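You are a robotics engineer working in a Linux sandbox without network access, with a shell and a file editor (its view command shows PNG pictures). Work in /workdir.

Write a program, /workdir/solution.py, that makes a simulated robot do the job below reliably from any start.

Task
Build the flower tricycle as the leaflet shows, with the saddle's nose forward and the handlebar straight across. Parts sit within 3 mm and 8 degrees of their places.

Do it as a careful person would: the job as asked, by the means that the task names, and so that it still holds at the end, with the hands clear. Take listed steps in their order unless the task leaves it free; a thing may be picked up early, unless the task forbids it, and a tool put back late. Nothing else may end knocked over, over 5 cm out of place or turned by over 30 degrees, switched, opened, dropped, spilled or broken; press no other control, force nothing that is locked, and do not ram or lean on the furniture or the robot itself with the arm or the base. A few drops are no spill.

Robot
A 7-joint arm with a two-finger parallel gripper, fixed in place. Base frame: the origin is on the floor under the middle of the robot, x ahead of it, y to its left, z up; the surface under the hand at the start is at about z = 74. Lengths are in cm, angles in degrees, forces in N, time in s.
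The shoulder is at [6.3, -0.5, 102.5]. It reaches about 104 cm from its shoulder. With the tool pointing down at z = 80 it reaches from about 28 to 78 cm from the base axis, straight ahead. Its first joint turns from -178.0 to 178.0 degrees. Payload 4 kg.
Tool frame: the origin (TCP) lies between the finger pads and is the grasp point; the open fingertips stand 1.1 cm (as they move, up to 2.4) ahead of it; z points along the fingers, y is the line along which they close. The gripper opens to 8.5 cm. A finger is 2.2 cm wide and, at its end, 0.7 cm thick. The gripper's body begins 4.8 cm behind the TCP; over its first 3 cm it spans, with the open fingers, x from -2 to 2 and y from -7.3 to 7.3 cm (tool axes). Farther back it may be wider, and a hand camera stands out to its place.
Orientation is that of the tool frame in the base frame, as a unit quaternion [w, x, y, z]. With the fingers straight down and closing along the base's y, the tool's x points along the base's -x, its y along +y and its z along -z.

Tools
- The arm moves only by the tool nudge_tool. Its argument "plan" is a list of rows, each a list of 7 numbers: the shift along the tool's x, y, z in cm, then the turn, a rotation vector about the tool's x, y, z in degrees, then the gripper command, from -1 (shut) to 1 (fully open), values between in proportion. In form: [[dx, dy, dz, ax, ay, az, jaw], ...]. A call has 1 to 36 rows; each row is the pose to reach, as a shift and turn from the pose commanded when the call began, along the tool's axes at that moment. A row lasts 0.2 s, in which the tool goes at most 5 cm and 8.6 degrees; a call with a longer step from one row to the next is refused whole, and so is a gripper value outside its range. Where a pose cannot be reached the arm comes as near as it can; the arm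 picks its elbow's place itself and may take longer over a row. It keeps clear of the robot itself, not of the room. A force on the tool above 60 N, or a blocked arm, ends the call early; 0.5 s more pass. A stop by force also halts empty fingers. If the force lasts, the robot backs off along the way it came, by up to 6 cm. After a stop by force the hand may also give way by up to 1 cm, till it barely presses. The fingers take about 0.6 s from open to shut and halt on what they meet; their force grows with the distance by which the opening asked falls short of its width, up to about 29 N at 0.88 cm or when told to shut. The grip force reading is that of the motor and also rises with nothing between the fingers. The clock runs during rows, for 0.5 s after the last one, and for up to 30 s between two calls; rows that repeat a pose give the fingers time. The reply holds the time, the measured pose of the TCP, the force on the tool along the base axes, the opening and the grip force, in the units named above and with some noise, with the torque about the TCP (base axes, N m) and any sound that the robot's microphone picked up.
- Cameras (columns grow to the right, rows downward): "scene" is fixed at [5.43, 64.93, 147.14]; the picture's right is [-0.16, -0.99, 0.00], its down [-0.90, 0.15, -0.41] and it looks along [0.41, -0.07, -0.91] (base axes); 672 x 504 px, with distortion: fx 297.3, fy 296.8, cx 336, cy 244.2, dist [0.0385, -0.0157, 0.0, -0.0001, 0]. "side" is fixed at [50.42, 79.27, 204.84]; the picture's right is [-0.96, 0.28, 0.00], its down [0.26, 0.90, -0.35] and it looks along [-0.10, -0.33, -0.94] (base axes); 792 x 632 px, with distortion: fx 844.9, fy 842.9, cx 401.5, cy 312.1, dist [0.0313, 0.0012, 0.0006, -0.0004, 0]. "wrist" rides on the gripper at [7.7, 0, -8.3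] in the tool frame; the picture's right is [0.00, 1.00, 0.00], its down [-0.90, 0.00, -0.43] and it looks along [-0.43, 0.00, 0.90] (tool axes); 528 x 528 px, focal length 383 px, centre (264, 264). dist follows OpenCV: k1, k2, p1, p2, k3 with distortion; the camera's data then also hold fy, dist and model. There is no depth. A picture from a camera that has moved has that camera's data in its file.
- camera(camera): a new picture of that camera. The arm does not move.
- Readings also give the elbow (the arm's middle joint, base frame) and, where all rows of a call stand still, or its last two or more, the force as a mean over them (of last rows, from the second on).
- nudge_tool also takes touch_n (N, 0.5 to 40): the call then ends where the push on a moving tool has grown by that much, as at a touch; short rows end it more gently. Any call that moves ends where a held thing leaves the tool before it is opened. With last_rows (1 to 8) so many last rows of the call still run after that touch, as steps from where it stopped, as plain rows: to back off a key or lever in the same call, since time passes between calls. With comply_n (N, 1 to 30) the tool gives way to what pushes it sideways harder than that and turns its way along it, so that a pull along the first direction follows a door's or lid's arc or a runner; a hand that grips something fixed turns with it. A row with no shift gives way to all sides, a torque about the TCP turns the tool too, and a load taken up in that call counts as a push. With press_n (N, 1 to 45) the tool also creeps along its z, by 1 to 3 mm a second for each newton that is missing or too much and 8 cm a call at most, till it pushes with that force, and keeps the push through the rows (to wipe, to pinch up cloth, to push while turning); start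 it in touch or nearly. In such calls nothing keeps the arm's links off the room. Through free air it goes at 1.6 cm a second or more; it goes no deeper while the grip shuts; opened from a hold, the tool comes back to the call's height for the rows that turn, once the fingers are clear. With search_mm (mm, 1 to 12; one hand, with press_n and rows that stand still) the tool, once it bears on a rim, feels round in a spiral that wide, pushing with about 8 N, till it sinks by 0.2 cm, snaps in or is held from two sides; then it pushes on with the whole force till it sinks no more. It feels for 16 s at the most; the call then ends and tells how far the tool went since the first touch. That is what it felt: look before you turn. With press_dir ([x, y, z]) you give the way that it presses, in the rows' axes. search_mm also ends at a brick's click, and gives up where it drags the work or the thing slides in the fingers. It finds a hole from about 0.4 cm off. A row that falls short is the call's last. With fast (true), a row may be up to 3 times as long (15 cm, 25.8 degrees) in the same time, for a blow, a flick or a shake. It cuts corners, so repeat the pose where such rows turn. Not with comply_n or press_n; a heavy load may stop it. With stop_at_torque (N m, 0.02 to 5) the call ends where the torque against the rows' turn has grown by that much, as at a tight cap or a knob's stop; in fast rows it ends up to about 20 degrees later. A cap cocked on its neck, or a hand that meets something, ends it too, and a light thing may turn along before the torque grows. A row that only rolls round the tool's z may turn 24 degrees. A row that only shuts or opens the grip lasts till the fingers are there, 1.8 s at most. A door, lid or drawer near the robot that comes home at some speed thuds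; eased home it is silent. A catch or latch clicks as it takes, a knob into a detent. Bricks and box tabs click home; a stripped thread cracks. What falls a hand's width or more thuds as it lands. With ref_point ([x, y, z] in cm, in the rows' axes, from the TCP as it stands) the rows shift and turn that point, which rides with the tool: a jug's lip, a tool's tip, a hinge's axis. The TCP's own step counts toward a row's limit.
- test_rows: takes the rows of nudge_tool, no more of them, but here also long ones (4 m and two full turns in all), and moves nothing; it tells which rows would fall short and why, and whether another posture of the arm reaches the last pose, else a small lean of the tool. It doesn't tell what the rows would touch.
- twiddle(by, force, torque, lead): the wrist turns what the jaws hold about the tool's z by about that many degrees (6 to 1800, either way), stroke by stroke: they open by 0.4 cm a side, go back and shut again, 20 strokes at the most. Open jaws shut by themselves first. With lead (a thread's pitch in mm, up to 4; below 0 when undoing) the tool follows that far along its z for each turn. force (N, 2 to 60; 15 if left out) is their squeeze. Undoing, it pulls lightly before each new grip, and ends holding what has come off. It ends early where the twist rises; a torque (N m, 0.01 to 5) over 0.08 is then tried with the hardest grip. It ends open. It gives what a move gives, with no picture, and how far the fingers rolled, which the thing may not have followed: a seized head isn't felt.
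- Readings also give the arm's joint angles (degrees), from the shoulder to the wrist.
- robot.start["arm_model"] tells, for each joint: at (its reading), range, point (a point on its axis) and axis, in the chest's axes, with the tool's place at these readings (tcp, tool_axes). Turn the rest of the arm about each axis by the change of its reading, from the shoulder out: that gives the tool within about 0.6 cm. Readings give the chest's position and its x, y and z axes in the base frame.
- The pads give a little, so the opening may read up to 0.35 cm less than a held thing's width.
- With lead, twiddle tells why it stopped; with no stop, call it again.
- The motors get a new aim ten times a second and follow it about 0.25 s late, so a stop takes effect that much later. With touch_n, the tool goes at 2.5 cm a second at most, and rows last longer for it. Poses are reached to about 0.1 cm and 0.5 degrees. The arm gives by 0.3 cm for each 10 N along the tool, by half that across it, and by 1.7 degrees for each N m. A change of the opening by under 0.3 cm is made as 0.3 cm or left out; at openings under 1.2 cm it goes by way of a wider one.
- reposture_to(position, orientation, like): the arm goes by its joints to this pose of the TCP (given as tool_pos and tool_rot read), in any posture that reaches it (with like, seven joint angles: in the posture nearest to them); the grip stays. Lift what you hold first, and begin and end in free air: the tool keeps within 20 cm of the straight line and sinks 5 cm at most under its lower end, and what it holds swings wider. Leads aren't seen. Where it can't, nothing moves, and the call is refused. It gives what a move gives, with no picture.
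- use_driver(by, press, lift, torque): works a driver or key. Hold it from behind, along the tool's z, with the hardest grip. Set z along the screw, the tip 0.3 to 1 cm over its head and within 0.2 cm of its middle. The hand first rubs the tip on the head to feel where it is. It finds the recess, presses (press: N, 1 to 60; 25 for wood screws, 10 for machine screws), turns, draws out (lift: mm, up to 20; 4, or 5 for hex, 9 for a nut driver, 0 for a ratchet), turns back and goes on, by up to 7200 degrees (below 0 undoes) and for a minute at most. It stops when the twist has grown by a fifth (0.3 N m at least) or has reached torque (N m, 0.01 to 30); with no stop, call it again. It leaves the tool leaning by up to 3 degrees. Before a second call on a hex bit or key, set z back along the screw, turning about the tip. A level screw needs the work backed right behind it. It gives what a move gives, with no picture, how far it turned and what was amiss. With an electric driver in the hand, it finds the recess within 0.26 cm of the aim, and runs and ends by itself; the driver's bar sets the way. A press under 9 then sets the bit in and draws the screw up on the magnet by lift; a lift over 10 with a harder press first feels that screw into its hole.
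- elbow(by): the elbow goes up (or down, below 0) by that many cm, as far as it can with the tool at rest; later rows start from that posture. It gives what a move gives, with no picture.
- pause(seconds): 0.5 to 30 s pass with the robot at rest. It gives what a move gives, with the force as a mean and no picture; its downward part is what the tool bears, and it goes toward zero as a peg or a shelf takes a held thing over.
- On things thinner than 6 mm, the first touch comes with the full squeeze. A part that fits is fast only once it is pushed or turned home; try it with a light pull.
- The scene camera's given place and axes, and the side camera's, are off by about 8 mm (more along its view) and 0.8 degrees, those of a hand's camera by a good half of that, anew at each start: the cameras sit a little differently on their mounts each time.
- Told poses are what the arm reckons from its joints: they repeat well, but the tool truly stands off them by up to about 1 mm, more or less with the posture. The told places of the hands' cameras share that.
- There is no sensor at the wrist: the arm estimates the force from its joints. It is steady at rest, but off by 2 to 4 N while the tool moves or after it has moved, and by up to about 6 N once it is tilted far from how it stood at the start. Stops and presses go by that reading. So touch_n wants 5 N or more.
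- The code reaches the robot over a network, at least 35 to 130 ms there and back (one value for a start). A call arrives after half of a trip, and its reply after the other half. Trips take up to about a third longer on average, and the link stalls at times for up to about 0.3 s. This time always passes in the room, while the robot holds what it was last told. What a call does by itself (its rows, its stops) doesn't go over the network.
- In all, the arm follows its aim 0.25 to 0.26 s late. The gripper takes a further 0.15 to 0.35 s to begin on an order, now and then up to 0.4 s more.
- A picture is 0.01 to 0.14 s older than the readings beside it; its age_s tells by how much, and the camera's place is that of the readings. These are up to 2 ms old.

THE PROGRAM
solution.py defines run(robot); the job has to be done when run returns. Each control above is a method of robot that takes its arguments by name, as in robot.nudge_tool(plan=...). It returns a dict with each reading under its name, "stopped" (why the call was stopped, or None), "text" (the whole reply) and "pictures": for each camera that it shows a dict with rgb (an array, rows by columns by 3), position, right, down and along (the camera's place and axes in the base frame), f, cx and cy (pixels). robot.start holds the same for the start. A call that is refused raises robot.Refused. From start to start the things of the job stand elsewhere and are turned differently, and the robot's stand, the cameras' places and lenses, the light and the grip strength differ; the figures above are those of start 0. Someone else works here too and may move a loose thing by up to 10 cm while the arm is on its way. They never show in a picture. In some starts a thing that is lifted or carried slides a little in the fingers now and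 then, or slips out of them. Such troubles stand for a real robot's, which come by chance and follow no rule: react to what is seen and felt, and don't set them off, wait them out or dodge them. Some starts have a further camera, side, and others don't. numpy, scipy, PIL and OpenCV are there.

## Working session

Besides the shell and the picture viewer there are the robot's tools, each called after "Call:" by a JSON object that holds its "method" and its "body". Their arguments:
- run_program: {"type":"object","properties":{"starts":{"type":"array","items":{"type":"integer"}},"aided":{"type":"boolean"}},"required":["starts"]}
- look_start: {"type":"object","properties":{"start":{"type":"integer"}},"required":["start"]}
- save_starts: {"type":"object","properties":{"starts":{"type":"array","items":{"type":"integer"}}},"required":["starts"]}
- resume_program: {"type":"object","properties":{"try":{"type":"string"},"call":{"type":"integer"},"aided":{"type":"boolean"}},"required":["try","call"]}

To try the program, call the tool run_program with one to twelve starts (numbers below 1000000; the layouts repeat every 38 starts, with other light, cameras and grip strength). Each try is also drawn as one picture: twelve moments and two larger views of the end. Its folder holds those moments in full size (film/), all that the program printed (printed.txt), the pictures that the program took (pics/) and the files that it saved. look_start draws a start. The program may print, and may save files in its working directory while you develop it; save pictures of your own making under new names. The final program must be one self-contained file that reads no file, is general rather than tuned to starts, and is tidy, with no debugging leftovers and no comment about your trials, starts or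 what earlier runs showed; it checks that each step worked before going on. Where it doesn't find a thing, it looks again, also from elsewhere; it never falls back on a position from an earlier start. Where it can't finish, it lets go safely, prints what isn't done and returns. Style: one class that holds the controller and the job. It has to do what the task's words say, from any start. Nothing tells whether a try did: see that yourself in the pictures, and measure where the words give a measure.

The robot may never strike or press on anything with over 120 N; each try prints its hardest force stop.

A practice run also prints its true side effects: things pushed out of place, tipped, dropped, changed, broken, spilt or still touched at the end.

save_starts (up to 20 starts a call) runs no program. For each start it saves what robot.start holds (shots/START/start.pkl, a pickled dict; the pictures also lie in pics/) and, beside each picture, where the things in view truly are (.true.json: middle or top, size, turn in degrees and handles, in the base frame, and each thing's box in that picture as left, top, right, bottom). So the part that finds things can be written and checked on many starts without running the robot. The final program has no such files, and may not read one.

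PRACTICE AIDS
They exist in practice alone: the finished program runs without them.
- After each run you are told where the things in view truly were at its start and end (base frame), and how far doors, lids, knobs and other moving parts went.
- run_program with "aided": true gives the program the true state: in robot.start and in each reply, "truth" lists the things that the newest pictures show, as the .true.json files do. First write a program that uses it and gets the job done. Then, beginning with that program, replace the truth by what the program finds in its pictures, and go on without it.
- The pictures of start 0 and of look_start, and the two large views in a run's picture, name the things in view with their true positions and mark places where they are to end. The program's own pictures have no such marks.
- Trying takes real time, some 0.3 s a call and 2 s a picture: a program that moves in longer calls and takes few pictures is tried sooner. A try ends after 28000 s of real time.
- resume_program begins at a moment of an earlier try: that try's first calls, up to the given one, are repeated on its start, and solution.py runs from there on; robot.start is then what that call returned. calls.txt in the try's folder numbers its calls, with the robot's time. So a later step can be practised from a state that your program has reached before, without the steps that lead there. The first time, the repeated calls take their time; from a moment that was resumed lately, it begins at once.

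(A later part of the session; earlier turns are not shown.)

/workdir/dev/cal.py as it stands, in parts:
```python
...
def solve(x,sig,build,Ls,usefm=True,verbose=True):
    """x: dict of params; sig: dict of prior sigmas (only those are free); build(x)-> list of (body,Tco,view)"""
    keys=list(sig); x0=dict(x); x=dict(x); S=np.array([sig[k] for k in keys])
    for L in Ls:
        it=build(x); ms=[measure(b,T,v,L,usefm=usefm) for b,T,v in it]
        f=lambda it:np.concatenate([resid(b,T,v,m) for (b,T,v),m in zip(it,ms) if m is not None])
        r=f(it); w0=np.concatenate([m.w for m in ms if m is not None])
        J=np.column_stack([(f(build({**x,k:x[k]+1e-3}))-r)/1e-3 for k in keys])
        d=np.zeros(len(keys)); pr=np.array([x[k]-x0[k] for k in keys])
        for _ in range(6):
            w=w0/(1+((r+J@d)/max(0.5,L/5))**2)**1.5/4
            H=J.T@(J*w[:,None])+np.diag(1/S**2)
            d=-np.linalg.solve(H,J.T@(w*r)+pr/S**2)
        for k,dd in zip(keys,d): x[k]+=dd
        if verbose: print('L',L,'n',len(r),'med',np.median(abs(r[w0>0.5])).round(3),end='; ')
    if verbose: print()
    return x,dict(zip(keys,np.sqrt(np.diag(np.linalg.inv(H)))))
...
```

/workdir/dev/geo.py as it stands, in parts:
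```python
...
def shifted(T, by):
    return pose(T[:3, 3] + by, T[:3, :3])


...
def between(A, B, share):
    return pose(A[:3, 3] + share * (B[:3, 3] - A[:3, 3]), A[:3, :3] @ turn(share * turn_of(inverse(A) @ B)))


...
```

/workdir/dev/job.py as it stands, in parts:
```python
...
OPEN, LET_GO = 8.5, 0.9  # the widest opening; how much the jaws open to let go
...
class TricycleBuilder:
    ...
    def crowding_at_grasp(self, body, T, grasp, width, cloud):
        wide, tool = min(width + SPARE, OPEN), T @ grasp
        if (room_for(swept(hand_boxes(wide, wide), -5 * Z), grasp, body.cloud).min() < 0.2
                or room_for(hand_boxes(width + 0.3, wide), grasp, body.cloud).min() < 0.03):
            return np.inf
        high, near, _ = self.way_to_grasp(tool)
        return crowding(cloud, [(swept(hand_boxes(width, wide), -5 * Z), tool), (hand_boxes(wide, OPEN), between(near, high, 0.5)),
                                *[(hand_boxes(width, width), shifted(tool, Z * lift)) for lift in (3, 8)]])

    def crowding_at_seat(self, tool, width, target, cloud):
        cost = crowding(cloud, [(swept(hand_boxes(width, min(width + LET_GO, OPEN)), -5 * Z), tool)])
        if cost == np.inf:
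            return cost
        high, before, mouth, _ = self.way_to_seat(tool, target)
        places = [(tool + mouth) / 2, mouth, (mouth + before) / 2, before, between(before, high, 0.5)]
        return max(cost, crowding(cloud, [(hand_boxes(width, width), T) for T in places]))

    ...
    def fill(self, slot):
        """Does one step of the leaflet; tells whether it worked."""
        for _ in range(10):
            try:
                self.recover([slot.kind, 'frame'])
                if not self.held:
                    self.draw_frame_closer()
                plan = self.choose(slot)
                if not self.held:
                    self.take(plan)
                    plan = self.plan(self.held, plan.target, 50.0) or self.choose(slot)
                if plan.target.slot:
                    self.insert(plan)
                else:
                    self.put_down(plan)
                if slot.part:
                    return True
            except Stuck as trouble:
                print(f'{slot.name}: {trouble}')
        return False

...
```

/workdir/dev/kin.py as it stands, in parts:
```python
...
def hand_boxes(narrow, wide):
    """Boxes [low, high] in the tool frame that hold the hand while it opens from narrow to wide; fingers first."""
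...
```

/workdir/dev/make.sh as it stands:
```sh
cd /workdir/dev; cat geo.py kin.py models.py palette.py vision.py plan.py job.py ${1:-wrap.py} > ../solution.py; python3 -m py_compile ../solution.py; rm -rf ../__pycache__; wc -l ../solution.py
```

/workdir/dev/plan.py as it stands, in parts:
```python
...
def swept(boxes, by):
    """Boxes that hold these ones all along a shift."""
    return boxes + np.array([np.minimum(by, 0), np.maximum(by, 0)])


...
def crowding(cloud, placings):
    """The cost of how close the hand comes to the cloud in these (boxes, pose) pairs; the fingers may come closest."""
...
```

```bash
cd /workdir; python3 - <<'E'
s=open('/workdir/dev/job.py').read()
s=s.replace("places = [(tool + mouth) / 2, mouth, (mouth + before) / 2, before, between(before, high, 0.5)]","places = [(tool + mouth) / 2, mouth, (mouth + before) / 2, *[between(before, high, k / 3) for k in range(4)]]")
s=s.replace("""        return crowding(cloud, [(swept(hand_boxes(width, wide), -5 * Z), tool), (hand_boxes(wide, OPEN), between(near, high, 0.5)),
                                *[(hand_boxes(width, width), shifted(tool, Z * lift)) for lift in (3, 8)]])""","""        return crowding(cloud, [(swept(hand_boxes(width, wide), -5 * Z), tool),
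                                *[(hand_boxes(width, width), shifted(tool, Z * lift)) for lift in (3, 8, 15)],
                                *[(hand_boxes(wide, OPEN), between(near, high, share)) for share in (0.5, 1)]])""")
s=s.replace("for _ in range(10):\n            try:\n                self.recover","for _ in range(6):\n            try:\n                self.recover")
open('/workdir/dev/job.py','w').write(s)
E
sh dev/make.sh
```

```text
1729 ../solution.py
```

Call:
{"method": "run_program", "body": {"starts": [17,18], "aided": true}}

```text
start 17: the program ran to its end; ended at 234 s after 97 calls; force stops 0; side effects: none; picture: runs/011_start17/film.png
truly, at the start (base frame, cm): tricycle frame middle [32.1, 39.1, 80.5], turned 27.0 degrees; coiled paper wheel middle [9.7, 46.1, 79.1], turned -19.0 degrees; coiled paper wheel middle [11.9, 52.3, 79.1], turned -19.0 degrees; coiled paper wheel middle [13.7, 58.5, 79.1], turned -19.0 degrees; red linchpin middle [61.3, 11.0, 76.7], turned 64.0 degrees; orange paper rose middle [58.9, -5.0, 76.2], turned -16.0 degrees; red linchpin middle [64.6, 29.6, 74.8], turned 90.0 degrees; orange paper rose middle [71.2, 36.5, 76.2], turned 8.0 degrees; black saddle middle [55.0, 0.1, 75.2], turned -142.0 degrees; gold handlebar middle [67.5, 16.4, 77.5], turned -44.0 degrees; blue-headed axle middle [40.1, 19.7, 76.1], turned -55.0 degrees; woven flower holder middle [48.6, 1.7, 75.7], turned 83.0 degrees; axle rest middle [39.6, 19.4, 75.1], turned -55.0 degrees; pin block middle [59.8, 18.3, 75.2], turned -44.0 degrees; leaflet middle [57.1, 60.7, 87.3], turned -41.0 degrees
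truly, at the end (base frame, cm): tricycle frame middle [32.1, 39.1, 80.5], turned 27.0 degrees; coiled paper wheel middle [9.7, 46.1, 79.1], turned -19.0 degrees; coiled paper wheel middle [26.7, 30.3, 80.1], turned 27.0 degrees; coiled paper wheel middle [21.8, 40.1, 80.1], turned 27.0 degrees; red linchpin middle [20.8, 42.0, 80.9], turned -37.0 degrees; orange paper rose middle [58.9, -5.0, 76.2], turned -16.0 degrees; red linchpin middle [67.6, 37.8, 74.8], turned -116.0 degrees; orange paper rose middle [71.2, 36.5, 76.2], turned 8.0 degrees; black saddle middle [55.0, 0.1, 75.2], turned -142.0 degrees; gold handlebar middle [67.5, 16.4, 77.5], turned -44.0 degrees; blue-headed axle middle [40.1, 19.7, 76.1], turned -55.0 degrees; woven flower holder middle [48.6, 1.7, 75.7], turned 83.0 degrees; pin block middle [59.8, 18.3, 75.2], turned -44.0 degrees; axle rest middle [39.6, 19.4, 75.1], turned -55.0 degrees; leaflet middle [57.1, 60.7, 87.3], turned -41.0 degrees; masking tape middle [99.1, 26.7, 75.2], turned -31.0 degrees
93 right linchpin: the fingers did not close on the pin
97 right linchpin: the pin lies otherwise than planned for
97 right linchpin: there is no way to bring a pin
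97 right linchpin: there is no way to bring a pin
97 right linchpin: there is no way to bring a pin
97 right linchpin: there is no way to bring a pin
97 Not done: right linchpin

start 18: the program ran to its end; ended at 404 s after 191 calls; force stops 0; side effects: tc linch is still touched; picture: runs/011_start18/film.png
truly, at the start (base frame, cm): tricycle frame middle [41.8, 9.9, 80.5], turned 35.0 degrees; coiled paper wheel middle [40.2, 42.0, 79.1], turned -120.0 degrees; coiled paper wheel middle [45.9, 38.7, 79.1], turned -120.0 degrees; coiled paper wheel middle [51.6, 35.7, 79.1], turned -120.0 degrees; red linchpin middle [40.4, -15.3, 74.8], turned 151.0 degrees; orange paper rose middle [63.1, -29.0, 76.2], turned -51.0 degrees; red linchpin middle [61.5, 2.3, 74.8], turned -163.0 degrees; orange paper rose middle [53.7, -33.7, 76.2], turned -99.0 degrees; black saddle middle [46.0, -26.6, 76.3], turned -65.0 degrees; gold handlebar middle [54.0, -27.3, 77.5], turned -90.0 degrees; blue-headed axle middle [31.3, -14.0, 76.1], turned -73.0 degrees; woven flower holder middle [33.0, -29.8, 75.7], turned 19.0 degrees; wheel stand middle [45.9, 38.9, 75.0], turned -120.0 degrees; axle rest middle [30.7, -14.2, 75.1], turned -73.0 degrees; leaflet middle [75.8, 1.5, 87.3], turned -93.0 degrees
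truly, at the end (base frame, cm): tricycle frame middle [41.8, 9.9, 80.5], turned 35.0 degrees; coiled paper wheel middle [40.3, 42.0, 79.1], turned -120.0 degrees; coiled paper wheel middle [37.7, 0.4, 80.1], turned 35.0 degrees; coiled paper wheel middle [31.5, 9.4, 80.1], turned -145.0 degrees; red linchpin middle [40.4, -15.3, 74.8], turned 151.0 degrees; orange paper rose middle [63.1, -29.0, 76.2], turned -51.0 degrees; red linchpin middle [30.0, 11.5, 96.2], turned -76.0 degrees; orange paper rose middle [53.7, -33.7, 76.2], turned -99.0 degrees; black saddle middle [46.0, -26.6, 76.3], turned -65.0 degrees; gold handlebar middle [54.0, -27.3, 77.5], turned -90.0 degrees; blue-headed axle middle [31.3, -14.0, 76.1], turned -73.0 degrees; woven flower holder middle [33.0, -29.8, 75.7], turned 19.0 degrees; axle rest middle [30.7, -14.2, 75.1], turned -73.0 degrees; wheel stand middle [45.9, 38.9, 75.0], turned -120.0 degrees
76 right rear wheel: the wheel left the fingers
116 left linchpin: the arm found no way to a pose
149 left linchpin: the pin did not go in
159 left linchpin: the pin did not go in
190 left linchpin: the pin did not go in
190 Not done: left linchpin
```

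```bash
cd /workdir && ls && wc -l dev/*.py && cat dev/make.sh && cat dev/job.py
```

```text
data
dev
pics
runs
shots
solution.py
start0
    91 dev/base.py
    46 dev/base2.py
    13 dev/boot.py
    74 dev/cal.py
    18 dev/cal_fing.py
    43 dev/cal_fing2.py
    40 dev/cal_frame.py
    79 dev/cal_parts.py
    15 dev/cal_strip.py
    16 dev/cal_strip2.py
    17 dev/e1.py
   203 dev/geo.py
   206 dev/geo_old.py
   732 dev/job.py
   118 dev/kin.py
    66 dev/lab.py
    37 dev/label.py
    14 dev/label2.py
   235 dev/models.py
    14 dev/mont.py
    25 dev/palette.py
   104 dev/plan.py
     7 dev/t1.py
    14 dev/t10.py
    10 dev/t11.py
     8 dev/t12.py
     5 dev/t13.py
     9 dev/t2.py
     7 dev/t3.py
     2 dev/t4.py
    23 dev/t5.py
    35 dev/t6.py
    17 dev/t7.py
    12 dev/t8.py
    14 dev/t8b.py
    10 dev/t9.py
    34 dev/train.py
   259 dev/vision.py
    53 dev/wrap.py
  2725 total
cd /workdir/dev; cat geo.py kin.py models.py palette.py vision.py plan.py job.py ${1:-wrap.py} > ../solution.py; python3 -m py_compile ../solution.py; rm -rf ../__pycache__; wc -l ../solution.py


# ---------------------------------------------------------------- the job

CAMERA_PLACE = (7.7, 0, -8.3)
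OPEN, LET_GO = 8.5, 0.9  # the widest opening; how much the jaws open to let go
DETOUR, AWKWARD = 2.0, 11.0  # costs: of taking a part anew; of a plan that calls for a look at other ways
HEADROOM = 19.0  # over the table: above the finished tricycle
STOCK = {'leaflet': 1, 'frame': 1, 'block': 1, 'holder': 1, 'handlebar': 1, 'wheel': 3, 'rack': 1, 'axle': 1, 'rest': 1,
         'rose': 2, 'pin': 2, 'saddle': 1}
# How far a thing may be from where it is expected: three shifts and three turns.
RESTING, TUMBLED, MOUNTED = (1, 1, 0.05, 0.7, 0.7, 15), (1, 1, 1, 12, 12, 15), (0.2, 0.2, 0.06, 1, 1, 3)
GRIPPED, SLIPPED = (0.05, 0.1, 0.05, 1, 1.5, 1), (0.5, 0.1, 0.5, 1.5, 10, 1.5)


class Stuck(Exception):
    """A step can't be done in the way that it was tried."""


class TricycleBuilder:
    """Moves the arm, keeps a model of what is on the table, and builds the tricycle."""

    def __init__(self, robot):
        picture = robot.start['pictures']['wrist']
        self.robot, self.arm, self.kit, self.steps = robot, arm_of(robot.start), make_kit(), make_steps()
        self.parking = make_slot('head tube', None, HEAD, Z, -Z, 2.0)
        self.slots = [*self.steps, self.parking]
        self.note(robot.start)
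        self.opening = OPEN
        self.mount = pose(CAMERA_PLACE, self.tool[:3, :3].T @ camera_pose(picture)[:3, :3])
        self.camera_offsets, self.correction = [], np.eye(4)
        self.table, self.table_outline = 74.0, None
        self.table_tone = np.median(table_tones(picture['rgb']), 0)
        self.things, self.held, self.spurned = [], None, []
        self.stand = np.vstack([circle(60) * radius + Z * z for radius, z in STAND])

    # ------------------------------------------------------------ moving

    def note(self, reply):
        self.tool, self.width, self.joints = tool_of(reply), reply['width'], np.array(reply['joint angles'])
        return reply

    def move(self, *stops, pace=3.5, settle=1, **options):
        """Goes through the poses on straight lines, at pace cm a row; tells why it was stopped, if it was."""
        path, last = [], self.tool
        for stop in stops:
            distance, swing = gap(last, stop)
            count = max(1, math.ceil(distance / pace), math.ceil(swing / 7))
            path += [between(last, stop, k / count) for k in range(1, count + 1)]
            last = stop
        path += [last] * settle
        for first in range(0, len(path), 36):
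            steps = [inverse(self.tool) @ T for T in path[first:first + 36]]
            rows = [[*map(float, (*step[:3, 3], *turn_of(step))), 2 * self.opening / OPEN - 1] for step in steps]
            stopped = self.note(self.robot.nudge_tool(plan=rows, **options))['stopped']
            if stopped:
                return stopped
        return None

    def glide(self, *stops, pace=3.5):
        """A move through free air, which has to arrive."""
        stopped = self.move(*stops, pace=pace)
        self.check_held(stopped)
        distance, swing = gap(self.tool, stops[-1])
        if distance > 0.6 or swing > 3:
            raise Stuck(f'the hand did not get where it was sent ({stopped})')

    def set_jaws(self, opening):
        self.opening = min(opening, OPEN)
        self.move(self.tool, settle=2)

    def check_held(self, stopped=None):
        if self.held and self.width < self.held.width - 0.75:
            part, self.held = self.held, None
            part.pose, part.lost = self.tool @ part.grip, True
            raise Stuck(f'the {part.kind} left the fingers')

    def load_at(self, tool):
        """Points of what the hand holds."""
        return apply(tool @ self.held.grip, self.held.body.cloud[::3]) if self.held else np.zeros((0, 3))

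    def raised(self, tool, hanging=0.0):
        """The pose, lifted till the hand and its load pass over everything but the leaflet."""
        lowest = min(height_of(tool, OPEN - SPARE), height_of(tool, 0.0) - hanging, self.load_at(tool)[:, 2].min(initial=np.inf))
        return self.in_reach(shifted(tool, Z * max(0, self.table + HEADROOM - lowest)))

    def in_reach(self, tool, spare=1.5):
        """The pose, moved on its level as far as the arm needs to hold it."""
        wrist = tool[:3, 3] - self.arm.hand * tool[:3, 2] - self.arm.shoulder
        near, far = np.sqrt(np.maximum(np.square([29, self.arm.upper + self.arm.fore - spare]) - wrist[2] ** 2, 0))
        out = math.hypot(*wrist[:2])
        return shifted(tool, unit(wrist * [1, 1, 0]) * np.clip(np.clip(out, near, far) - out, -7, 7))

    def obstacles(self, *spared):
        clouds = [apply(t.pose, t.body.cloud) for t in self.things
                  if not (t.lost or t is self.held or any(t is other for other in spared))]
        return np.vstack([self.stand, *clouds])

    def is_clear(self, poses, margin, cloud):
        """Whether the hand and its load keep this far from the table and the cloud at each of the poses."""
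        boxes, tree = hand_boxes(*[min(self.width, OPEN)] * 2), cKDTree(cloud)
        for T in poses:
            load = self.load_at(T)
            if (min(apply(T, corners_of(boxes))[:, 2].min(), load[:, 2].min(initial=np.inf)) < self.table + margin
                    or room_for(boxes, T, cloud).min() < margin
                    or tree.query(load, distance_upper_bound=margin + 0.2)[0].min(initial=np.inf) < np.inf):
                return False
        return True

    def lines_clear(self, stops, margin):
        poses = [between(A, B, share) for A, B in zip(stops, stops[1:])
                 for share in np.linspace(0, 1, 2 + int(gap(A, B)[0] / 1.5))]
        return self.is_clear(poses, margin, self.obstacles())

    def swing_clear(self, first, last, cloud):
        """Whether the joints can turn evenly from one posture to the other."""
        shares = np.linspace(0, 1, 3 + int(np.abs(last - first).max() / 5))
        poses = [tool_at(self.arm, first + share * (last - first))[0] for share in shares]
        places = np.array([T[:3, 3] for T in poses])
        bulge = np.linalg.norm(places - places[0] - shares[:, None] * (places[-1] - places[0]), axis=1).max()
        sag = min(places[0, 2], places[-1, 2]) - places[:, 2].min()
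        return bulge < 16 and sag < 3.5 and self.is_clear(poses[1:-1], 1.5, cloud)

    def swing_to(self, target, joints):
        x, y, z, w = Rotation.from_matrix(target[:3, :3]).as_quat().tolist()
        reply = self.note(self.robot.reposture_to(position=target[:3, 3].tolist(), orientation=[w, x, y, z],
                                                  like=joints.tolist()))
        self.check_held(reply['stopped'])
        if gap(self.tool, target)[0] > 1.5:
            raise Stuck(f"the arm stopped on its way ({reply['stopped']})")

    def rise(self):
        above = self.raised(self.tool)
        if above[2, 3] > self.tool[2, 3] + 0.5:
            self.move(above, settle=0)
            self.check_held()

    def travel(self, target, joints=None):
        """Takes the hand by the joints to a pose high over the table, by way of higher postures where needed."""
        if joints is None:
            posture = best_posture(self.arm, [target])
            if posture is None:
                raise Stuck('a pose is out of reach')
            joints = posture[1][0]
        self.rise()
        cloud = self.obstacles()
        for route in range(5):
            now = self.joints
            if gap(self.tool, target)[0] < 0.3 and np.abs(now - joints).max() < 5:
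                return
            middle = (now + joints) / 2
            folded = [np.array([q[0], 15, q[2] / 2, 75, q[4] / 2, 75, q[6]]) for q in (now, middle, joints)]
            stops = [[], [middle], [middle - [0, 12, 0, 0, 0, 0, 0]], folded[1:2], folded][route]
            if route < 4 and not all(self.swing_clear(a, b, cloud) for a, b in zip([now, *stops], [*stops, joints])):
                continue
            try:
                for stop in stops:
                    self.swing_to(tool_at(self.arm, stop)[0], stop)
                self.swing_to(target, joints)
                return
            except self.robot.Refused:
                continue
        raise Stuck('the arm found no way to a pose')

    # ------------------------------------------------------------ looking

    def snapshot(self):
        picture = self.robot.camera(camera='wrist')['pictures']['wrist']
        if not self.things:
            self.camera_offsets.append(picture['position'] - apply(self.tool, CAMERA_PLACE))
        return picture, self.width

    def view_from(self, picture, width):
        view = view_of(picture, self.table_tone)
        view.told = shifted(view.camera, -np.mean(self.camera_offsets, 0))
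        view.camera, view.tool = view.told @ self.correction, view.told @ inverse(self.mount)
        fingers = finger_shape(min(width, OPEN))
        view.in_hand = SimpleNamespace(**{**vars(view), 'camera': self.mount @ self.correction,
                                          'blockers': [(fingers, np.eye(4))]})
        view.blockers = [(fingers, view.tool)] + ([(self.held.body, view.tool @ self.held.grip)] if self.held else [])
        view.free = cover(view, view.blockers)
        return view

    def look(self):
        view = self.view_from(*self.snapshot())
        self.tool = view.tool
        return view

    def look_at(self, point, distance, yaw=0, lean=8):
        """Brings the camera over a point, leaning outward, with the point a little above the picture's middle."""
        outward = unit(point * [1, 1, 0])
        sight = unit(outward * math.tan(math.radians(lean)) - Z)
        camera = pose(point - distance * sight, axes_from(sight, turn(Z * (yaw - 90)) @ outward) @ turn(-6 * X))
        self.travel(self.raised(camera @ inverse(self.mount)))

    def sweep(self, radius, lean, shift=0):
        """Takes pictures from high up, turning to both sides till the table ends."""
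        first, shots = bearing(self.tool[:3, 3]) + shift, []
        for sense in (1, -1):
            for k in range(int(sense < 0), 4):
                try:
                    self.look_at(heading(first + sense * 27 * k) * radius + Z * self.table, 56, lean=lean)
                except Stuck:
                    break
                shots.append(self.snapshot())
                if len(table_tones(shots[-1][0]['rgb'][:, ::sense][:, :110])) < 400:
                    break
        return shots

    def measure_table(self, views):
        points = []
        for view in views:
            mask = cv2.morphologyEx(np.uint8(view.colours['table'] > 200), cv2.MORPH_OPEN, np.ones((21, 21)))
            points += [on_level(view, pixel, self.table)[:2]
                       for contour in cv2.findContours(mask, cv2.RETR_EXTERNAL, cv2.CHAIN_APPROX_SIMPLE)[0]
                       if cv2.contourArea(contour) > 4000 for pixel in cv2.convexHull(contour)[:, 0]]
        self.table_outline = cv2.convexHull(np.float32(points))

    def inside_table(self, point):
        return cv2.pointPolygonTest(self.table_outline, (float(point[0]), float(point[1])), True)

    def others(self, thing):
        return [(t.body, t.pose) for t in self.things if not (t is thing or t is self.held or t.lost)]

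    def all_of(self, kind):
        return [thing for thing in self.things if thing.kind == kind]

    def floors_at(self, point):
        """The heights of the level tops that a part near this point may lie on."""
        tops = [(t, height) for kind, height in (('block', BLOCK_TOP), ('frame', BOARD)) for t in self.all_of(kind)]
        return [self.table] + [self.table + height for t, height in tops
                               if (np.abs(apply(inverse(t.pose), point)[:2]) < t.body.corners[:, :2].max(0)).all()]

    def judge(self, body, T, views, spread, others, reaches=(4, 3, 2)):
        """Fits a pose to the views, and rates it from 0 to 1 by its edges and by its colours in the last view."""
        found = fit(body, T, views, spread, reaches, others)
        found.share, found.colour = likeness(body, found.pose, views[-1], others)
        found.quality = found.colour * found.agreement * min(1, 0.2 + 1.2 * found.share)
        return found

    def search(self, thing, view, more_views=()):
        """The poses in which the view shows something like this thing, best first; more views tell the height."""
        body, others = thing.body, self.others(thing)
        lookalikes = [(b, T) for b, T in others if 'print' in b.keys or set(body.keys) & {p.colour for p in b.pieces}]
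        scale = view.focal / (view.camera[2, 3] - self.table)
        reach = int(np.clip(body.radius * scale / 12, 3, 9))
        found = []
        for pixel, area in patches_of(view, body.keys, view.free * cover(view, lookalikes), scale):
            place = on_level(view, pixel, self.table + 1.5)
            size = area * (np.linalg.norm(place - view.camera[:3, 3]) / view.focal) ** 2 / body.key_area
            if not 0.25 < size < 5 or self.inside_table(place) < (-25 if thing.kind == 'leaflet' else -1):
                continue
            views = [v for v in more_views if v is not view and inside(v, pixels_of(v, place), 0)][-2:] + [view]
            floors = self.floors_at(place) if body.is_part else [self.table]
            rivals = []
            for T, rest in match(body, floors, view, pixel, views, 6 if thing.kind == 'leaflet' else 2):
                rival = self.judge(body, T, views, RESTING, others, (reach, (reach + 2) // 2, 2))
                weight = evidence(body, rival.pose, views, np.zeros((1, 3)))[0] * (0.3 + rival.agreement)
                rivals.append((weight * (1.08 if rest is body.rests[0] else 1), len(rivals), rival))
            found += [max(rivals)[2]] if rivals else []
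        places = [apply(T, b.middle) for b, T in others if b is body]
        found = [f for f in found if f.quality > 0.22
                 and all(np.linalg.norm(apply(f.pose, body.middle) - p) > 0.6 * body.radius for p in places)]
< truncated lines 313-489 >
...      side = -4 if tool[:3, 1] @ tool[:3, 3] > 0 else 4
        return [self.lookout(tool @ pose((0, side, -4)), tool[:3, 3]), tool @ pose((0, 0, -5)), tool]

    def way_to_seat(self, tool, target):
        """The poses on the way to a seat: high up, close by, at its mouth, and home."""
        mouth = shifted(tool, -target.way * (target.stroke + 0.35))
        before = self.in_reach(shifted(mouth, 3 * Z - 2 * target.way), 0.7)
        return [self.lookout(before, tool[:3, 3] - 2 * Z, 4), before, mouth, tool]

    def crowding_at_grasp(self, body, T, grasp, width, cloud):
        wide, tool = min(width + SPARE, OPEN), T @ grasp
        if (room_for(swept(hand_boxes(wide, wide), -5 * Z), grasp, body.cloud).min() < 0.2
                or room_for(hand_boxes(width + 0.3, wide), grasp, body.cloud).min() < 0.03):
            return np.inf
        high, near, _ = self.way_to_grasp(tool)
        return crowding(cloud, [(swept(hand_boxes(width, wide), -5 * Z), tool),
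                                *[(hand_boxes(width, width), shifted(tool, Z * lift)) for lift in (3, 8, 15)],
                                *[(hand_boxes(wide, OPEN), between(near, high, share)) for share in (0.5, 1)]])

    def crowding_at_seat(self, tool, width, target, cloud):
        cost = crowding(cloud, [(swept(hand_boxes(width, min(width + LET_GO, OPEN)), -5 * Z), tool)])
        if cost == np.inf:
            return cost
        high, before, mouth, _ = self.way_to_seat(tool, target)
        places = [(tool + mouth) / 2, mouth, (mouth + before) / 2, *[between(before, high, k / 3) for k in range(4)]]
        return max(cost, crowding(cloud, [(hand_boxes(width, width), T) for T in places]))

    def posture_cost(self, stops):
        posture = best_posture(self.arm, stops)
        spurned = sum(distance < 4 and swing < 25 for distance, swing in (gap(stops[-1], T) for T in self.spurned))
        return np.inf if posture is None else posture[0] + 5 * spurned

    def plan(self, part, target, limit, lying=None):
        """The cheapest grasp and goal with which the part gets to the target, or None if all cost over the limit.

        With lying, the plan is for the part as it would be at that pose."""
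        body, cloud, held = part.body, self.obstacles(part), part is self.held and lying is None
        T = levelled(body, part.pose if lying is None else lying)
        known, best = {}, None

        def once(memory, key, compute, *arguments):
            if key not in memory:
                memory[key] = compute(*arguments)
            return memory[key]

        def picking(grasp, width):
            yield once(known, key_of(grasp[:3, :3]), lambda: self.posture_cost(self.way_to_grasp(T @ grasp)))
            yield self.crowding_at_grasp(body, T, grasp, width, cloud)

        def placing(tool, width):
            yield once(target.known, (width, key_of(tool)), self.crowding_at_seat, tool, width, target, cloud)
            yield once(target.known, key_of(tool[:3, :3]), lambda: self.posture_cost(self.way_to_seat(tool, target)))

        for cost, grasp, width in [(0, inverse(part.grip), part.width)] if held else grasps_of(body, T, self.table):
            if cost > limit:
                break
            tools = target.goals @ grasp
            tilts = target.costs + tilt_cost(tools, width, self.table)
            if not held:
                cost = add_up(cost, picking(grasp, width), limit - tilts.min())
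            for k in tilts.argsort():
                total = add_up(cost + tilts[k], placing(tools[k], width), limit)
                if total < limit:
                    best = SimpleNamespace(cost=total, part=part, lying=T, grasp=grasp, width=width, target=target,
                                           goal=target.goals[k])
                    limit = total - 0.1
        return best

    def host_of(self, slot):
        return self.all_of(slot.host)[0]

    def seat_of(self, slot):
        """The target for a slot's part, where its host now is."""
        host = self.host_of(slot).pose
        goals = host @ slot.seat @ np.array(SPINS if slot is self.parking else self.kit[slot.kind].alike)
        return SimpleNamespace(slot=slot, goals=goals, costs=DETOUR if slot is self.parking else 0,
                               way=host[:3, :3] @ slot.way, stroke=slot.stroke, known={})

    def routes_to(self, slot):
        """Where a slot's part may go: to its seat, or into the empty head tube, to be taken anew from above."""
        parks = slot.kind in ('pin', 'saddle') and not self.parking.part
        return [self.seat_of(goal) for goal in [self.parking] * parks + [slot]]

    def best_plan(self, parts, targets, limit, lying=None):
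        best = None
        for target, part in itertools.product(targets, parts):
            best = self.plan(part, target, best.cost if best else limit, lying) or best
        return best

    def free_spot(self, part):
        """A place on the bare table, in easy reach, with room round it."""
        taken = cKDTree(self.obstacles(part)[:, :2])
        spots = [heading(way) * radius + Z * self.table for radius in range(44, 69, 4) for way in range(-90, 180, 4)]
        return max(spots, key=lambda p: min(taken.query(p[:2])[0], 2 * self.inside_table(p) - 10, 15)
                   - 0.15 * abs(np.linalg.norm(p[:2]) - 54) - 0.02 * np.linalg.norm(p - self.tool[:3, 3]))

    def aside_of(self, part, slot):
        """The target for putting a part down so that it can be taken better for its slot."""
        spot, routes, body, goals, costs = self.free_spot(part), self.routes_to(slot), part.body, [], []
        for rest in body.rests:
            for yaw in range(0, 360, 60) if rest.handy else ():
                T = pose(spot, Z * (bearing(spot) + yaw)) @ rest.pose
                onward = self.best_plan([part], routes, AWKWARD, T)
                goals += [T @ same for same in body.alike]
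                costs += [0.6 * onward.cost if onward else 2 * AWKWARD] * len(body.alike)
        return SimpleNamespace(slot=None, goals=np.array(goals), costs=DETOUR + np.array(costs), way=-Z, stroke=0.3, known={})

    def choose(self, slot):
        """The best plan for a slot's part: straight to its seat, or first to where it can be taken better."""
        parts = [part for part in self.all_of(slot.kind) if not (part.lost or any(step.part is part for step in self.steps))]
        parts = [part for part in parts if part is self.held or part is self.parking.part] or parts
        if not parts:
            raise Stuck(f'no {slot.kind} was found')
        best = self.best_plan(parts, self.routes_to(slot), 25.0)
        if best is None or best.cost > AWKWARD:
            for part in parts:
                best = self.plan(part, self.aside_of(part, slot), best.cost if best else 50.0) or best
        if best is None:
            raise Stuck(f'there is no way to bring a {slot.kind}')
        return best

    def nearer_places(self, frame):
        """If a seat lies at the end of the arm's reach, the free places nearer by to which the frame can slide."""
        mouths = np.array([apply(frame.pose, slot.seat[:3, 3] - slot.way * (slot.stroke + 0.35))
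                           for slot in self.steps if slot.kind == 'wheel' and not slot.part] or [frame.pose[:3, 3]])
        wrists = mouths + Z * (self.arm.hand + 3.3) - self.arm.shoulder
        farthest = max(wrists, key=np.linalg.norm)
        if np.linalg.norm(farthest) < self.arm.upper + self.arm.fore - 1.5:
            return None
        around = cKDTree(self.obstacles(frame, *[slot.part for slot in self.slots]))
        goals, costs = [], []
        for length, way in itertools.product((4.4, 3.0, 1.8), range(-45, 46, 15)):
            shift = -length * heading(bearing(farthest) + way)
            room = min(around.query(apply(frame.pose, frame.body.cloud) + shift * share)[0].min() for share in (0.5, 1))
            goals.append(shifted(frame.pose, shift))
            costs.append(2 * (4.4 + shift @ unit(farthest)) + 15 * max(0, 1 - room))
        return SimpleNamespace(slot=None, goals=np.array(goals), costs=np.array(costs), way=-Z, stroke=0, known={})

    # ------------------------------------------------------------ handling

    def come_to(self, stops):
        """Takes the hand to the first of the poses, in a posture in which it can go on to the others."""
        posture = best_posture(self.arm, stops)
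        try:
            if posture is None:
                raise Stuck('a pose is out of reach')
            self.travel(stops[0], posture[1][0])
        except Stuck:
            self.spurned.append(stops[-1])
            raise

    def close_in(self, plan):
        """Brings the open fingers round the part, picture by picture."""
        part, grasp, width, views = plan.part, plan.grasp, plan.width, []
        part.pose = plan.lying
        self.come_to(self.way_to_grasp(part.pose @ grasp))
        if self.width < OPEN - 0.5:
            self.set_jaws(OPEN)
        for near in (False, True):
            if near:
                self.opening = min(width + SPARE, OPEN)
                self.glide(self.way_to_grasp(part.pose @ grasp)[1])
            views.append(self.look())
            self.keep_track(views[-1], part)
            self.locate(part, views)
            distance, swing = gap(part.pose, plan.lying)
            if (distance > 3 or swing > 20 or height_of(part.pose @ grasp, width) < self.table
                    or self.crowding_at_grasp(part.body, part.pose, grasp, width, self.obstacles(part)) == np.inf):
                raise Stuck(f'the {part.kind} lies otherwise than planned for')
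        _, near, tool = self.way_to_grasp(part.pose @ grasp)
        if gap(self.tool, near)[0] > 0.3:
            self.glide(near)
        if self.move(tool, pace=0.5, touch_n=9) and gap(self.tool, tool)[0] > 0.3:
            self.spurned.append(tool)
            self.move(near)
            raise Stuck(f'the fingers met something on their way to the {part.kind}')

    def grip(self, plan):
        """Closes the fingers on the part where a last picture shows it."""
        part, grasp, width = plan.part, plan.grasp, plan.width
        self.close_in(plan)
        part.pose = fit(part.body, part.pose, [self.look()], (0.1, 0.1, 0.03, 1, 1, 2), (8, 5, 3, 2, 2), self.others(part)).pose
        aside = (part.pose @ grasp - self.tool)[:3, 3] * [1, 1, 0]
        if np.linalg.norm(aside) > 0.25:
            self.move(shifted(self.tool, aside), pace=0.5)
        off = difference(part.body, inverse(self.tool) @ part.pose, inverse(grasp))
        self.set_jaws(max(width - 1, 0))
        if abs(self.width - width + 0.1) > 0.45:
            self.spurned.append(self.tool)
            self.set_jaws(width + SPARE)
            self.move(self.tool @ pose((0, 0, -5)))
            raise Stuck(f'the fingers did not close on the {part.kind}')
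        part.first_grip = part.grip = shifted(turned(part.body, inverse(grasp), off[4] * Y), off[:3] * [1, 0, 1])
        self.held, part.width = part, width

    def take(self, plan):
        self.grip(plan)
        for slot in self.slots:
            slot.part = None if slot.part is plan.part else slot.part
        self.glide(shifted(self.tool, 3 * Z), pace=0.8)
        self.rise()

    def let_go(self):
        """Opens the fingers a little and draws them back."""
        part = self.held
        self.set_jaws(part.width + LET_GO)
        self.held = None
        self.set_pose(part, self.tool @ part.grip)
        self.move(self.tool @ pose((0, 0, -5)), pace=1.2)

    def put_down(self, plan):
        part = self.held
        self.come_to(self.way_to_seat(plan.goal @ plan.grasp, plan.target))
        view = self.look()
        self.keep_track(view)
        self.measure_grip(view)
        _, before, mouth, tool = self.way_to_seat(plan.goal @ inverse(part.grip), plan.target)
        if not self.lines_clear([self.tool, before], 0.5):
            raise Stuck('the free place was taken')
        self.glide(before, mouth)
        self.move(tool, pace=0.2, touch_n=7)
        self.let_go()

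    def line_up(self, plan):
        """Brings the held part to the mouth of its seat, picture by picture; gives the tool's pose at home."""
        part, slot, views = self.held, plan.target.slot, []
        host = self.host_of(slot)
        seat = inverse(host.pose) @ plan.goal
        self.come_to(self.way_to_seat(plan.goal @ plan.grasp, plan.target))
        for stop in (1, 2, 2):
            views.append(self.look())
            if stop == 1:
                self.keep_track(views[-1])
            self.locate(host, views, (host.pose @ seat)[:3, 3])
            self.measure_grip(views[-1])
            stops = self.way_to_seat(host.pose @ seat @ inverse(part.grip), self.seat_of(slot))
            distance, swing = gap(stops[-1], plan.goal @ plan.grasp)
            if distance > 2 or swing > 8:
                raise Stuck(f'the {host.kind} or the grip is not as planned for')
            self.glide(stops[stop], pace=2.0)
        return stops[-1]

    def insert(self, plan):
        """Pushes the held part home and lets go."""
        part, slot = self.held, plan.target.slot
        home = self.line_up(plan)
        mouth, way = self.tool, self.seat_of(slot).way
        self.move(shifted(home, way * (0.25 if way[2] < -0.5 else 0.05)), pace=0.3, touch_n=8, settle=2)
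        if (home - self.tool)[:3, 3] @ way > 0.25:
            self.move(mouth, pace=1.0)
            raise Stuck(f'the {part.kind} did not go in')
        self.let_go()
        slot.part = part

    def draw_frame_closer(self):
        frame, = self.all_of('frame')
        target = self.nearer_places(frame)
        plan = target and self.plan(frame, target, 15.0)
        if plan:
            self.grip(plan)
            self.move(shifted(self.tool, (plan.goal - plan.lying)[:3, 3]), pace=0.4)
            self.let_go()

    # ------------------------------------------------------------ the steps

    def fill(self, slot):
        """Does one step of the leaflet; tells whether it worked."""
        for _ in range(6):
            try:
                self.recover([slot.kind, 'frame'])
                if not self.held:
                    self.draw_frame_closer()
                plan = self.choose(slot)
                if not self.held:
                    self.take(plan)
                    plan = self.plan(self.held, plan.target, 50.0) or self.choose(slot)
                if plan.target.slot:
                    self.insert(plan)
                else:
                    self.put_down(plan)
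                if slot.part:
                    return True
            except Stuck as trouble:
                print(f'{slot.name}: {trouble}')
        return False

    def build(self):
        self.survey()
        for slot in self.steps:
            if not self.fill(slot):
                print(f'Not done: {slot.name}')
                break
        self.rise()
```

```bash
cd /workdir && sed -n 248,432p dev/job.py
```

```text
        for pixel, area in patches_of(view, body.keys, view.free * cover(view, lookalikes), scale):
            place = on_level(view, pixel, self.table + 1.5)
            size = area * (np.linalg.norm(place - view.camera[:3, 3]) / view.focal) ** 2 / body.key_area
            if not 0.25 < size < 5 or self.inside_table(place) < (-25 if thing.kind == 'leaflet' else -1):
                continue
            views = [v for v in more_views if v is not view and inside(v, pixels_of(v, place), 0)][-2:] + [view]
            floors = self.floors_at(place) if body.is_part else [self.table]
            rivals = []
            for T, rest in match(body, floors, view, pixel, views, 6 if thing.kind == 'leaflet' else 2):
                rival = self.judge(body, T, views, RESTING, others, (reach, (reach + 2) // 2, 2))
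                weight = evidence(body, rival.pose, views, np.zeros((1, 3)))[0] * (0.3 + rival.agreement)
                rivals.append((weight * (1.08 if rest is body.rests[0] else 1), len(rivals), rival))
            found += [max(rivals)[2]] if rivals else []
        places = [apply(T, b.middle) for b, T in others if b is body]
        found = [f for f in found if f.quality > 0.22
                 and all(np.linalg.norm(apply(f.pose, body.middle) - p) > 0.6 * body.radius for p in places)]
        return sorted(found, key=lambda f: -f.quality)

    def set_pose(self, thing, T):
        """Notes where a thing is; what is mounted on it goes along."""
        for slot in self.slots:
            if slot.part and slot.host == thing.kind and slot.part is not self.held:
                self.set_pose(slot.part, T @ inverse(thing.pose) @ slot.part.pose)
        thing.pose, thing.lost = T, False

    def find_lost(self, views, kinds=STOCK):
        """Looks in the views for each thing whose place isn't known."""
        for kind in kinds:
            lost = [thing for thing in self.all_of(kind) if thing.lost]
            found = [f for view in views if lost for f in self.search(lost[0], view, views)]
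            found.sort(key=lambda f: -f.quality)
            for thing in lost:
                if found:
                    self.set_pose(thing, found[0].pose)
                    place = apply(thing.pose, thing.body.middle)
                    found = [f for f in found
                             if np.linalg.norm(apply(f.pose, thing.body.middle) - place) > 0.8 * thing.body.radius]

    def is_mounted(self, thing):
        return any(slot.part is thing for slot in self.slots)

    def keep_track(self, view, *spared):
        """Checks that the loose things in view are still in their places, and finds those that were moved."""
        for thing in self.things:
            if thing.lost or thing is self.held or self.is_mounted(thing) or any(thing is other for other in spared):
                continue
            others = self.others(thing)
            if likeness(thing.body, thing.pose, view, others)[0] < (0.25 if thing.kind == 'frame' else 0.6):
                continue
            here = self.judge(thing.body, thing.pose, [view], RESTING, others)
            if here.colour * here.agreement < 0.4:
                found = self.search(thing, view)
                if found and found[0].quality > here.quality + 0.1:
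                    self.set_pose(thing, nearest_alike(thing.body, found[0].pose, thing.pose))
                elif here.colour < 0.25:
                    thing.lost = True
        self.find_lost([view])

    def calibrate(self):
        """Measures how the camera truly sits, from the frame seen from three sides and from the fingers."""
        frame, = self.all_of('frame')
        sightings, strips = [], []
        for yaw, opening in ((0, 6.0), (-70, 4.5), (70, 3.2), (-35, 4.5), (35, 4.5), (0, 4.5)):
            try:
                self.look_at(apply(frame.pose, frame.body.middle), 33, yaw, lean=-5)
            except Stuck:
                continue
            self.set_jaws(opening)
            view = self.look()
            strips += find_strips(view.in_hand, opening)
            found = self.search(frame, view)
            if not found:
                continue
            seen = fit(frame.body, found[0].pose, [view], (2, 2, 2, 2, 2, 2), (8, 5, 3, 2, 2))
            if seen.agreement > 0.5:
                self.set_pose(frame, seen.pose)
                sightings.append((view, seen))
            if len(sightings) >= 3 and strips and self.solve_mount(frame, sightings[-3:], strips):
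                return
        raise Stuck('the camera could not be checked on the frame')

    def solve_mount(self, frame, sightings, strips):
        """Finds the camera's correction and the frame's pose, and so the table's height, that explain all views."""
        def unpack(x):
            return pose(x[:3], x[3:6]), pose(x[6:9], Z * x[9])

        def misfits(x):
            correction, T = unpack(x)
            rows = [x[:6] / 0.7, [(x[8] - self.table) / 0.3]]
            rows += [(apply(self.mount @ correction, seen) - known) / 0.04 for seen, known in strips]
            for view, seen in sightings:
                off = difference(frame.body, view.camera @ inverse(view.told @ correction) @ T, seen.pose)
                rows.append(np.linalg.solve(np.linalg.cholesky(seen.covariance + np.eye(6) * 0.025 ** 2), off))
            return np.concatenate(rows)

        solved = least_squares(misfits, [0] * 6 + [*frame.pose[:3, 3], bearing(frame.pose[:3, 0])])
        if solved.cost > 25:
            return False
        self.correction, frame.pose = unpack(solved.x)
        self.table = frame.pose[2, 3]
        return True

    def survey(self):
        """Finds the table and everything on it, and checks the camera."""
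        shots = self.sweep(66, 16)
        self.table_tone = np.median(np.concatenate([table_tones(picture['rgb']) for picture, _ in shots]), 0)
        self.things = [SimpleNamespace(kind=kind, body=self.kit[kind], pose=None, lost=True)
                       for kind, count in STOCK.items() for _ in range(count)]
        views = [self.view_from(*shot) for shot in shots]
        self.measure_table(views)
        self.find_lost(views, ['leaflet', 'frame'])
        self.recover(['leaflet', 'frame'])
        self.calibrate()
        self.all_of('leaflet')[0].lost = True
        self.find_lost([self.view_from(*shot) for shot in shots])
        self.recover()

    def recover(self, kinds=STOCK):
        """Looks again for what is missing: where it was last, then all over the table from other places."""
        def missing():
            return [thing for thing in self.things if thing.lost and thing.kind in kinds]
        if missing() and not self.held:
            self.set_jaws(OPEN)
        for thing in missing():
            if thing.lost and thing.pose is not None:
                place = thing.pose[:3, 3] * [1, 1, 0]
                self.look_at(place + Z * self.table, 45, lean=max(8, np.linalg.norm(place) - 58))
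                self.keep_track(self.look())
        for radius, lean, shift in ((76, 22, 13), (50, 8, -7)):
            if missing():
                self.find_lost([self.view_from(*shot) for shot in self.sweep(radius, lean, shift)], kinds)

    def settled(self, body, T):
        """The pose in the nearest rest, if it is about one."""
        for rest in body.rests:
            for floor in self.floors_at(T[:3, 3]):
                up = T[:3, :3] @ rest.up
                if body.round and abs(rest.up[2]) < 0.99:
                    up = T[:3, :3] @ [*np.hypot(*rest.up[:2]) * unit(T[2, :2]), rest.up[2]]
                level = turned(body, T, unit(np.cross(up, Z)) * angle(up, Z))
                drop = level[2, 3] - floor - rest.pose[2, 3]
                if angle(up, Z) < 6 and abs(drop) < 0.3:
                    return shifted(level, -drop * Z)
        return None

    def locate(self, thing, views, focus=None):
        """Measures a thing in the newest view, helped by the older ones that agree with it."""
        body, others = thing.body, self.others(thing)
        mounted = self.is_mounted(thing)
        spread = MOUNTED if mounted else RESTING
        start = None if mounted else self.settled(body, thing.pose)
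        found = self.judge(body, thing.pose if start is None else start, views[-1:], spread, others, (8, 5, 3, 2, 2))
        if not mounted and (body.is_part or found.colour * found.agreement < 0.4):
            rivals = [f for f in self.search(thing, views[-1], views) if gap(f.pose, thing.pose)[0] < 14]
            rival = max(rivals, key=lambda f: f.quality - gap(f.pose, thing.pose)[0] / 50, default=found)
            found = rival if rival.quality > found.quality + 0.03 else found
        if found.colour * found.agreement < 0.2:
            thing.lost = not mounted
            raise Stuck(f'the {thing.kind} is not where it was')
        start = None if mounted else self.settled(body, found.pose)
        fits = [fit(body, found.pose, views[k:], spread, (4, 3, 2, 2), others, focus, start) for k in range(len(views))]
        if body.is_part and not mounted and len(views) > 1:
            free = fit(body, found.pose, views, TUMBLED, (6, 4, 3, 2, 2), others)
            if free.agreement > 1.15 * fits[0].agreement and self.settled(body, free.pose) is None:
                fits[0] = free
        alone = [fit(body, f.pose, views[-1:], (1e-3,) * 6, (2,), others).agreement for f in fits]
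        best = next(f for f, agreement in zip(fits, alone) if agreement >= 0.85 * alone[-1])
        self.set_pose(thing, nearest_alike(body, best.pose, thing.pose))

    def measure_grip(self, view):
        """Measures how the held part sits in the fingers; it may have slid or turned between the pads."""
        part = self.held
        body, seen = part.body, [view.in_hand]
        firm = fit(body, part.grip, seen, GRIPPED, (3, 2, 2), expected=part.first_grip)
        starts = part.grip, climb(body, part.grip, seen, 0.35, 10, (Z, X))[1]
        loose = max([fit(body, T, seen, SLIPPED, (8, 5, 3, 2, 2)) for T in starts], key=lambda f: f.support)
        if loose.support > 1.15 * firm.support:
            part.first_grip, firm = loose.pose, loose
        part.grip = firm.pose

    # ------------------------------------------------------------ planning

    def lookout(self, tool, point, hanging=0.0):
        """The pose, raised, and turned about the closing axis till the camera has the point well in view."""
        for _ in range(2):
```

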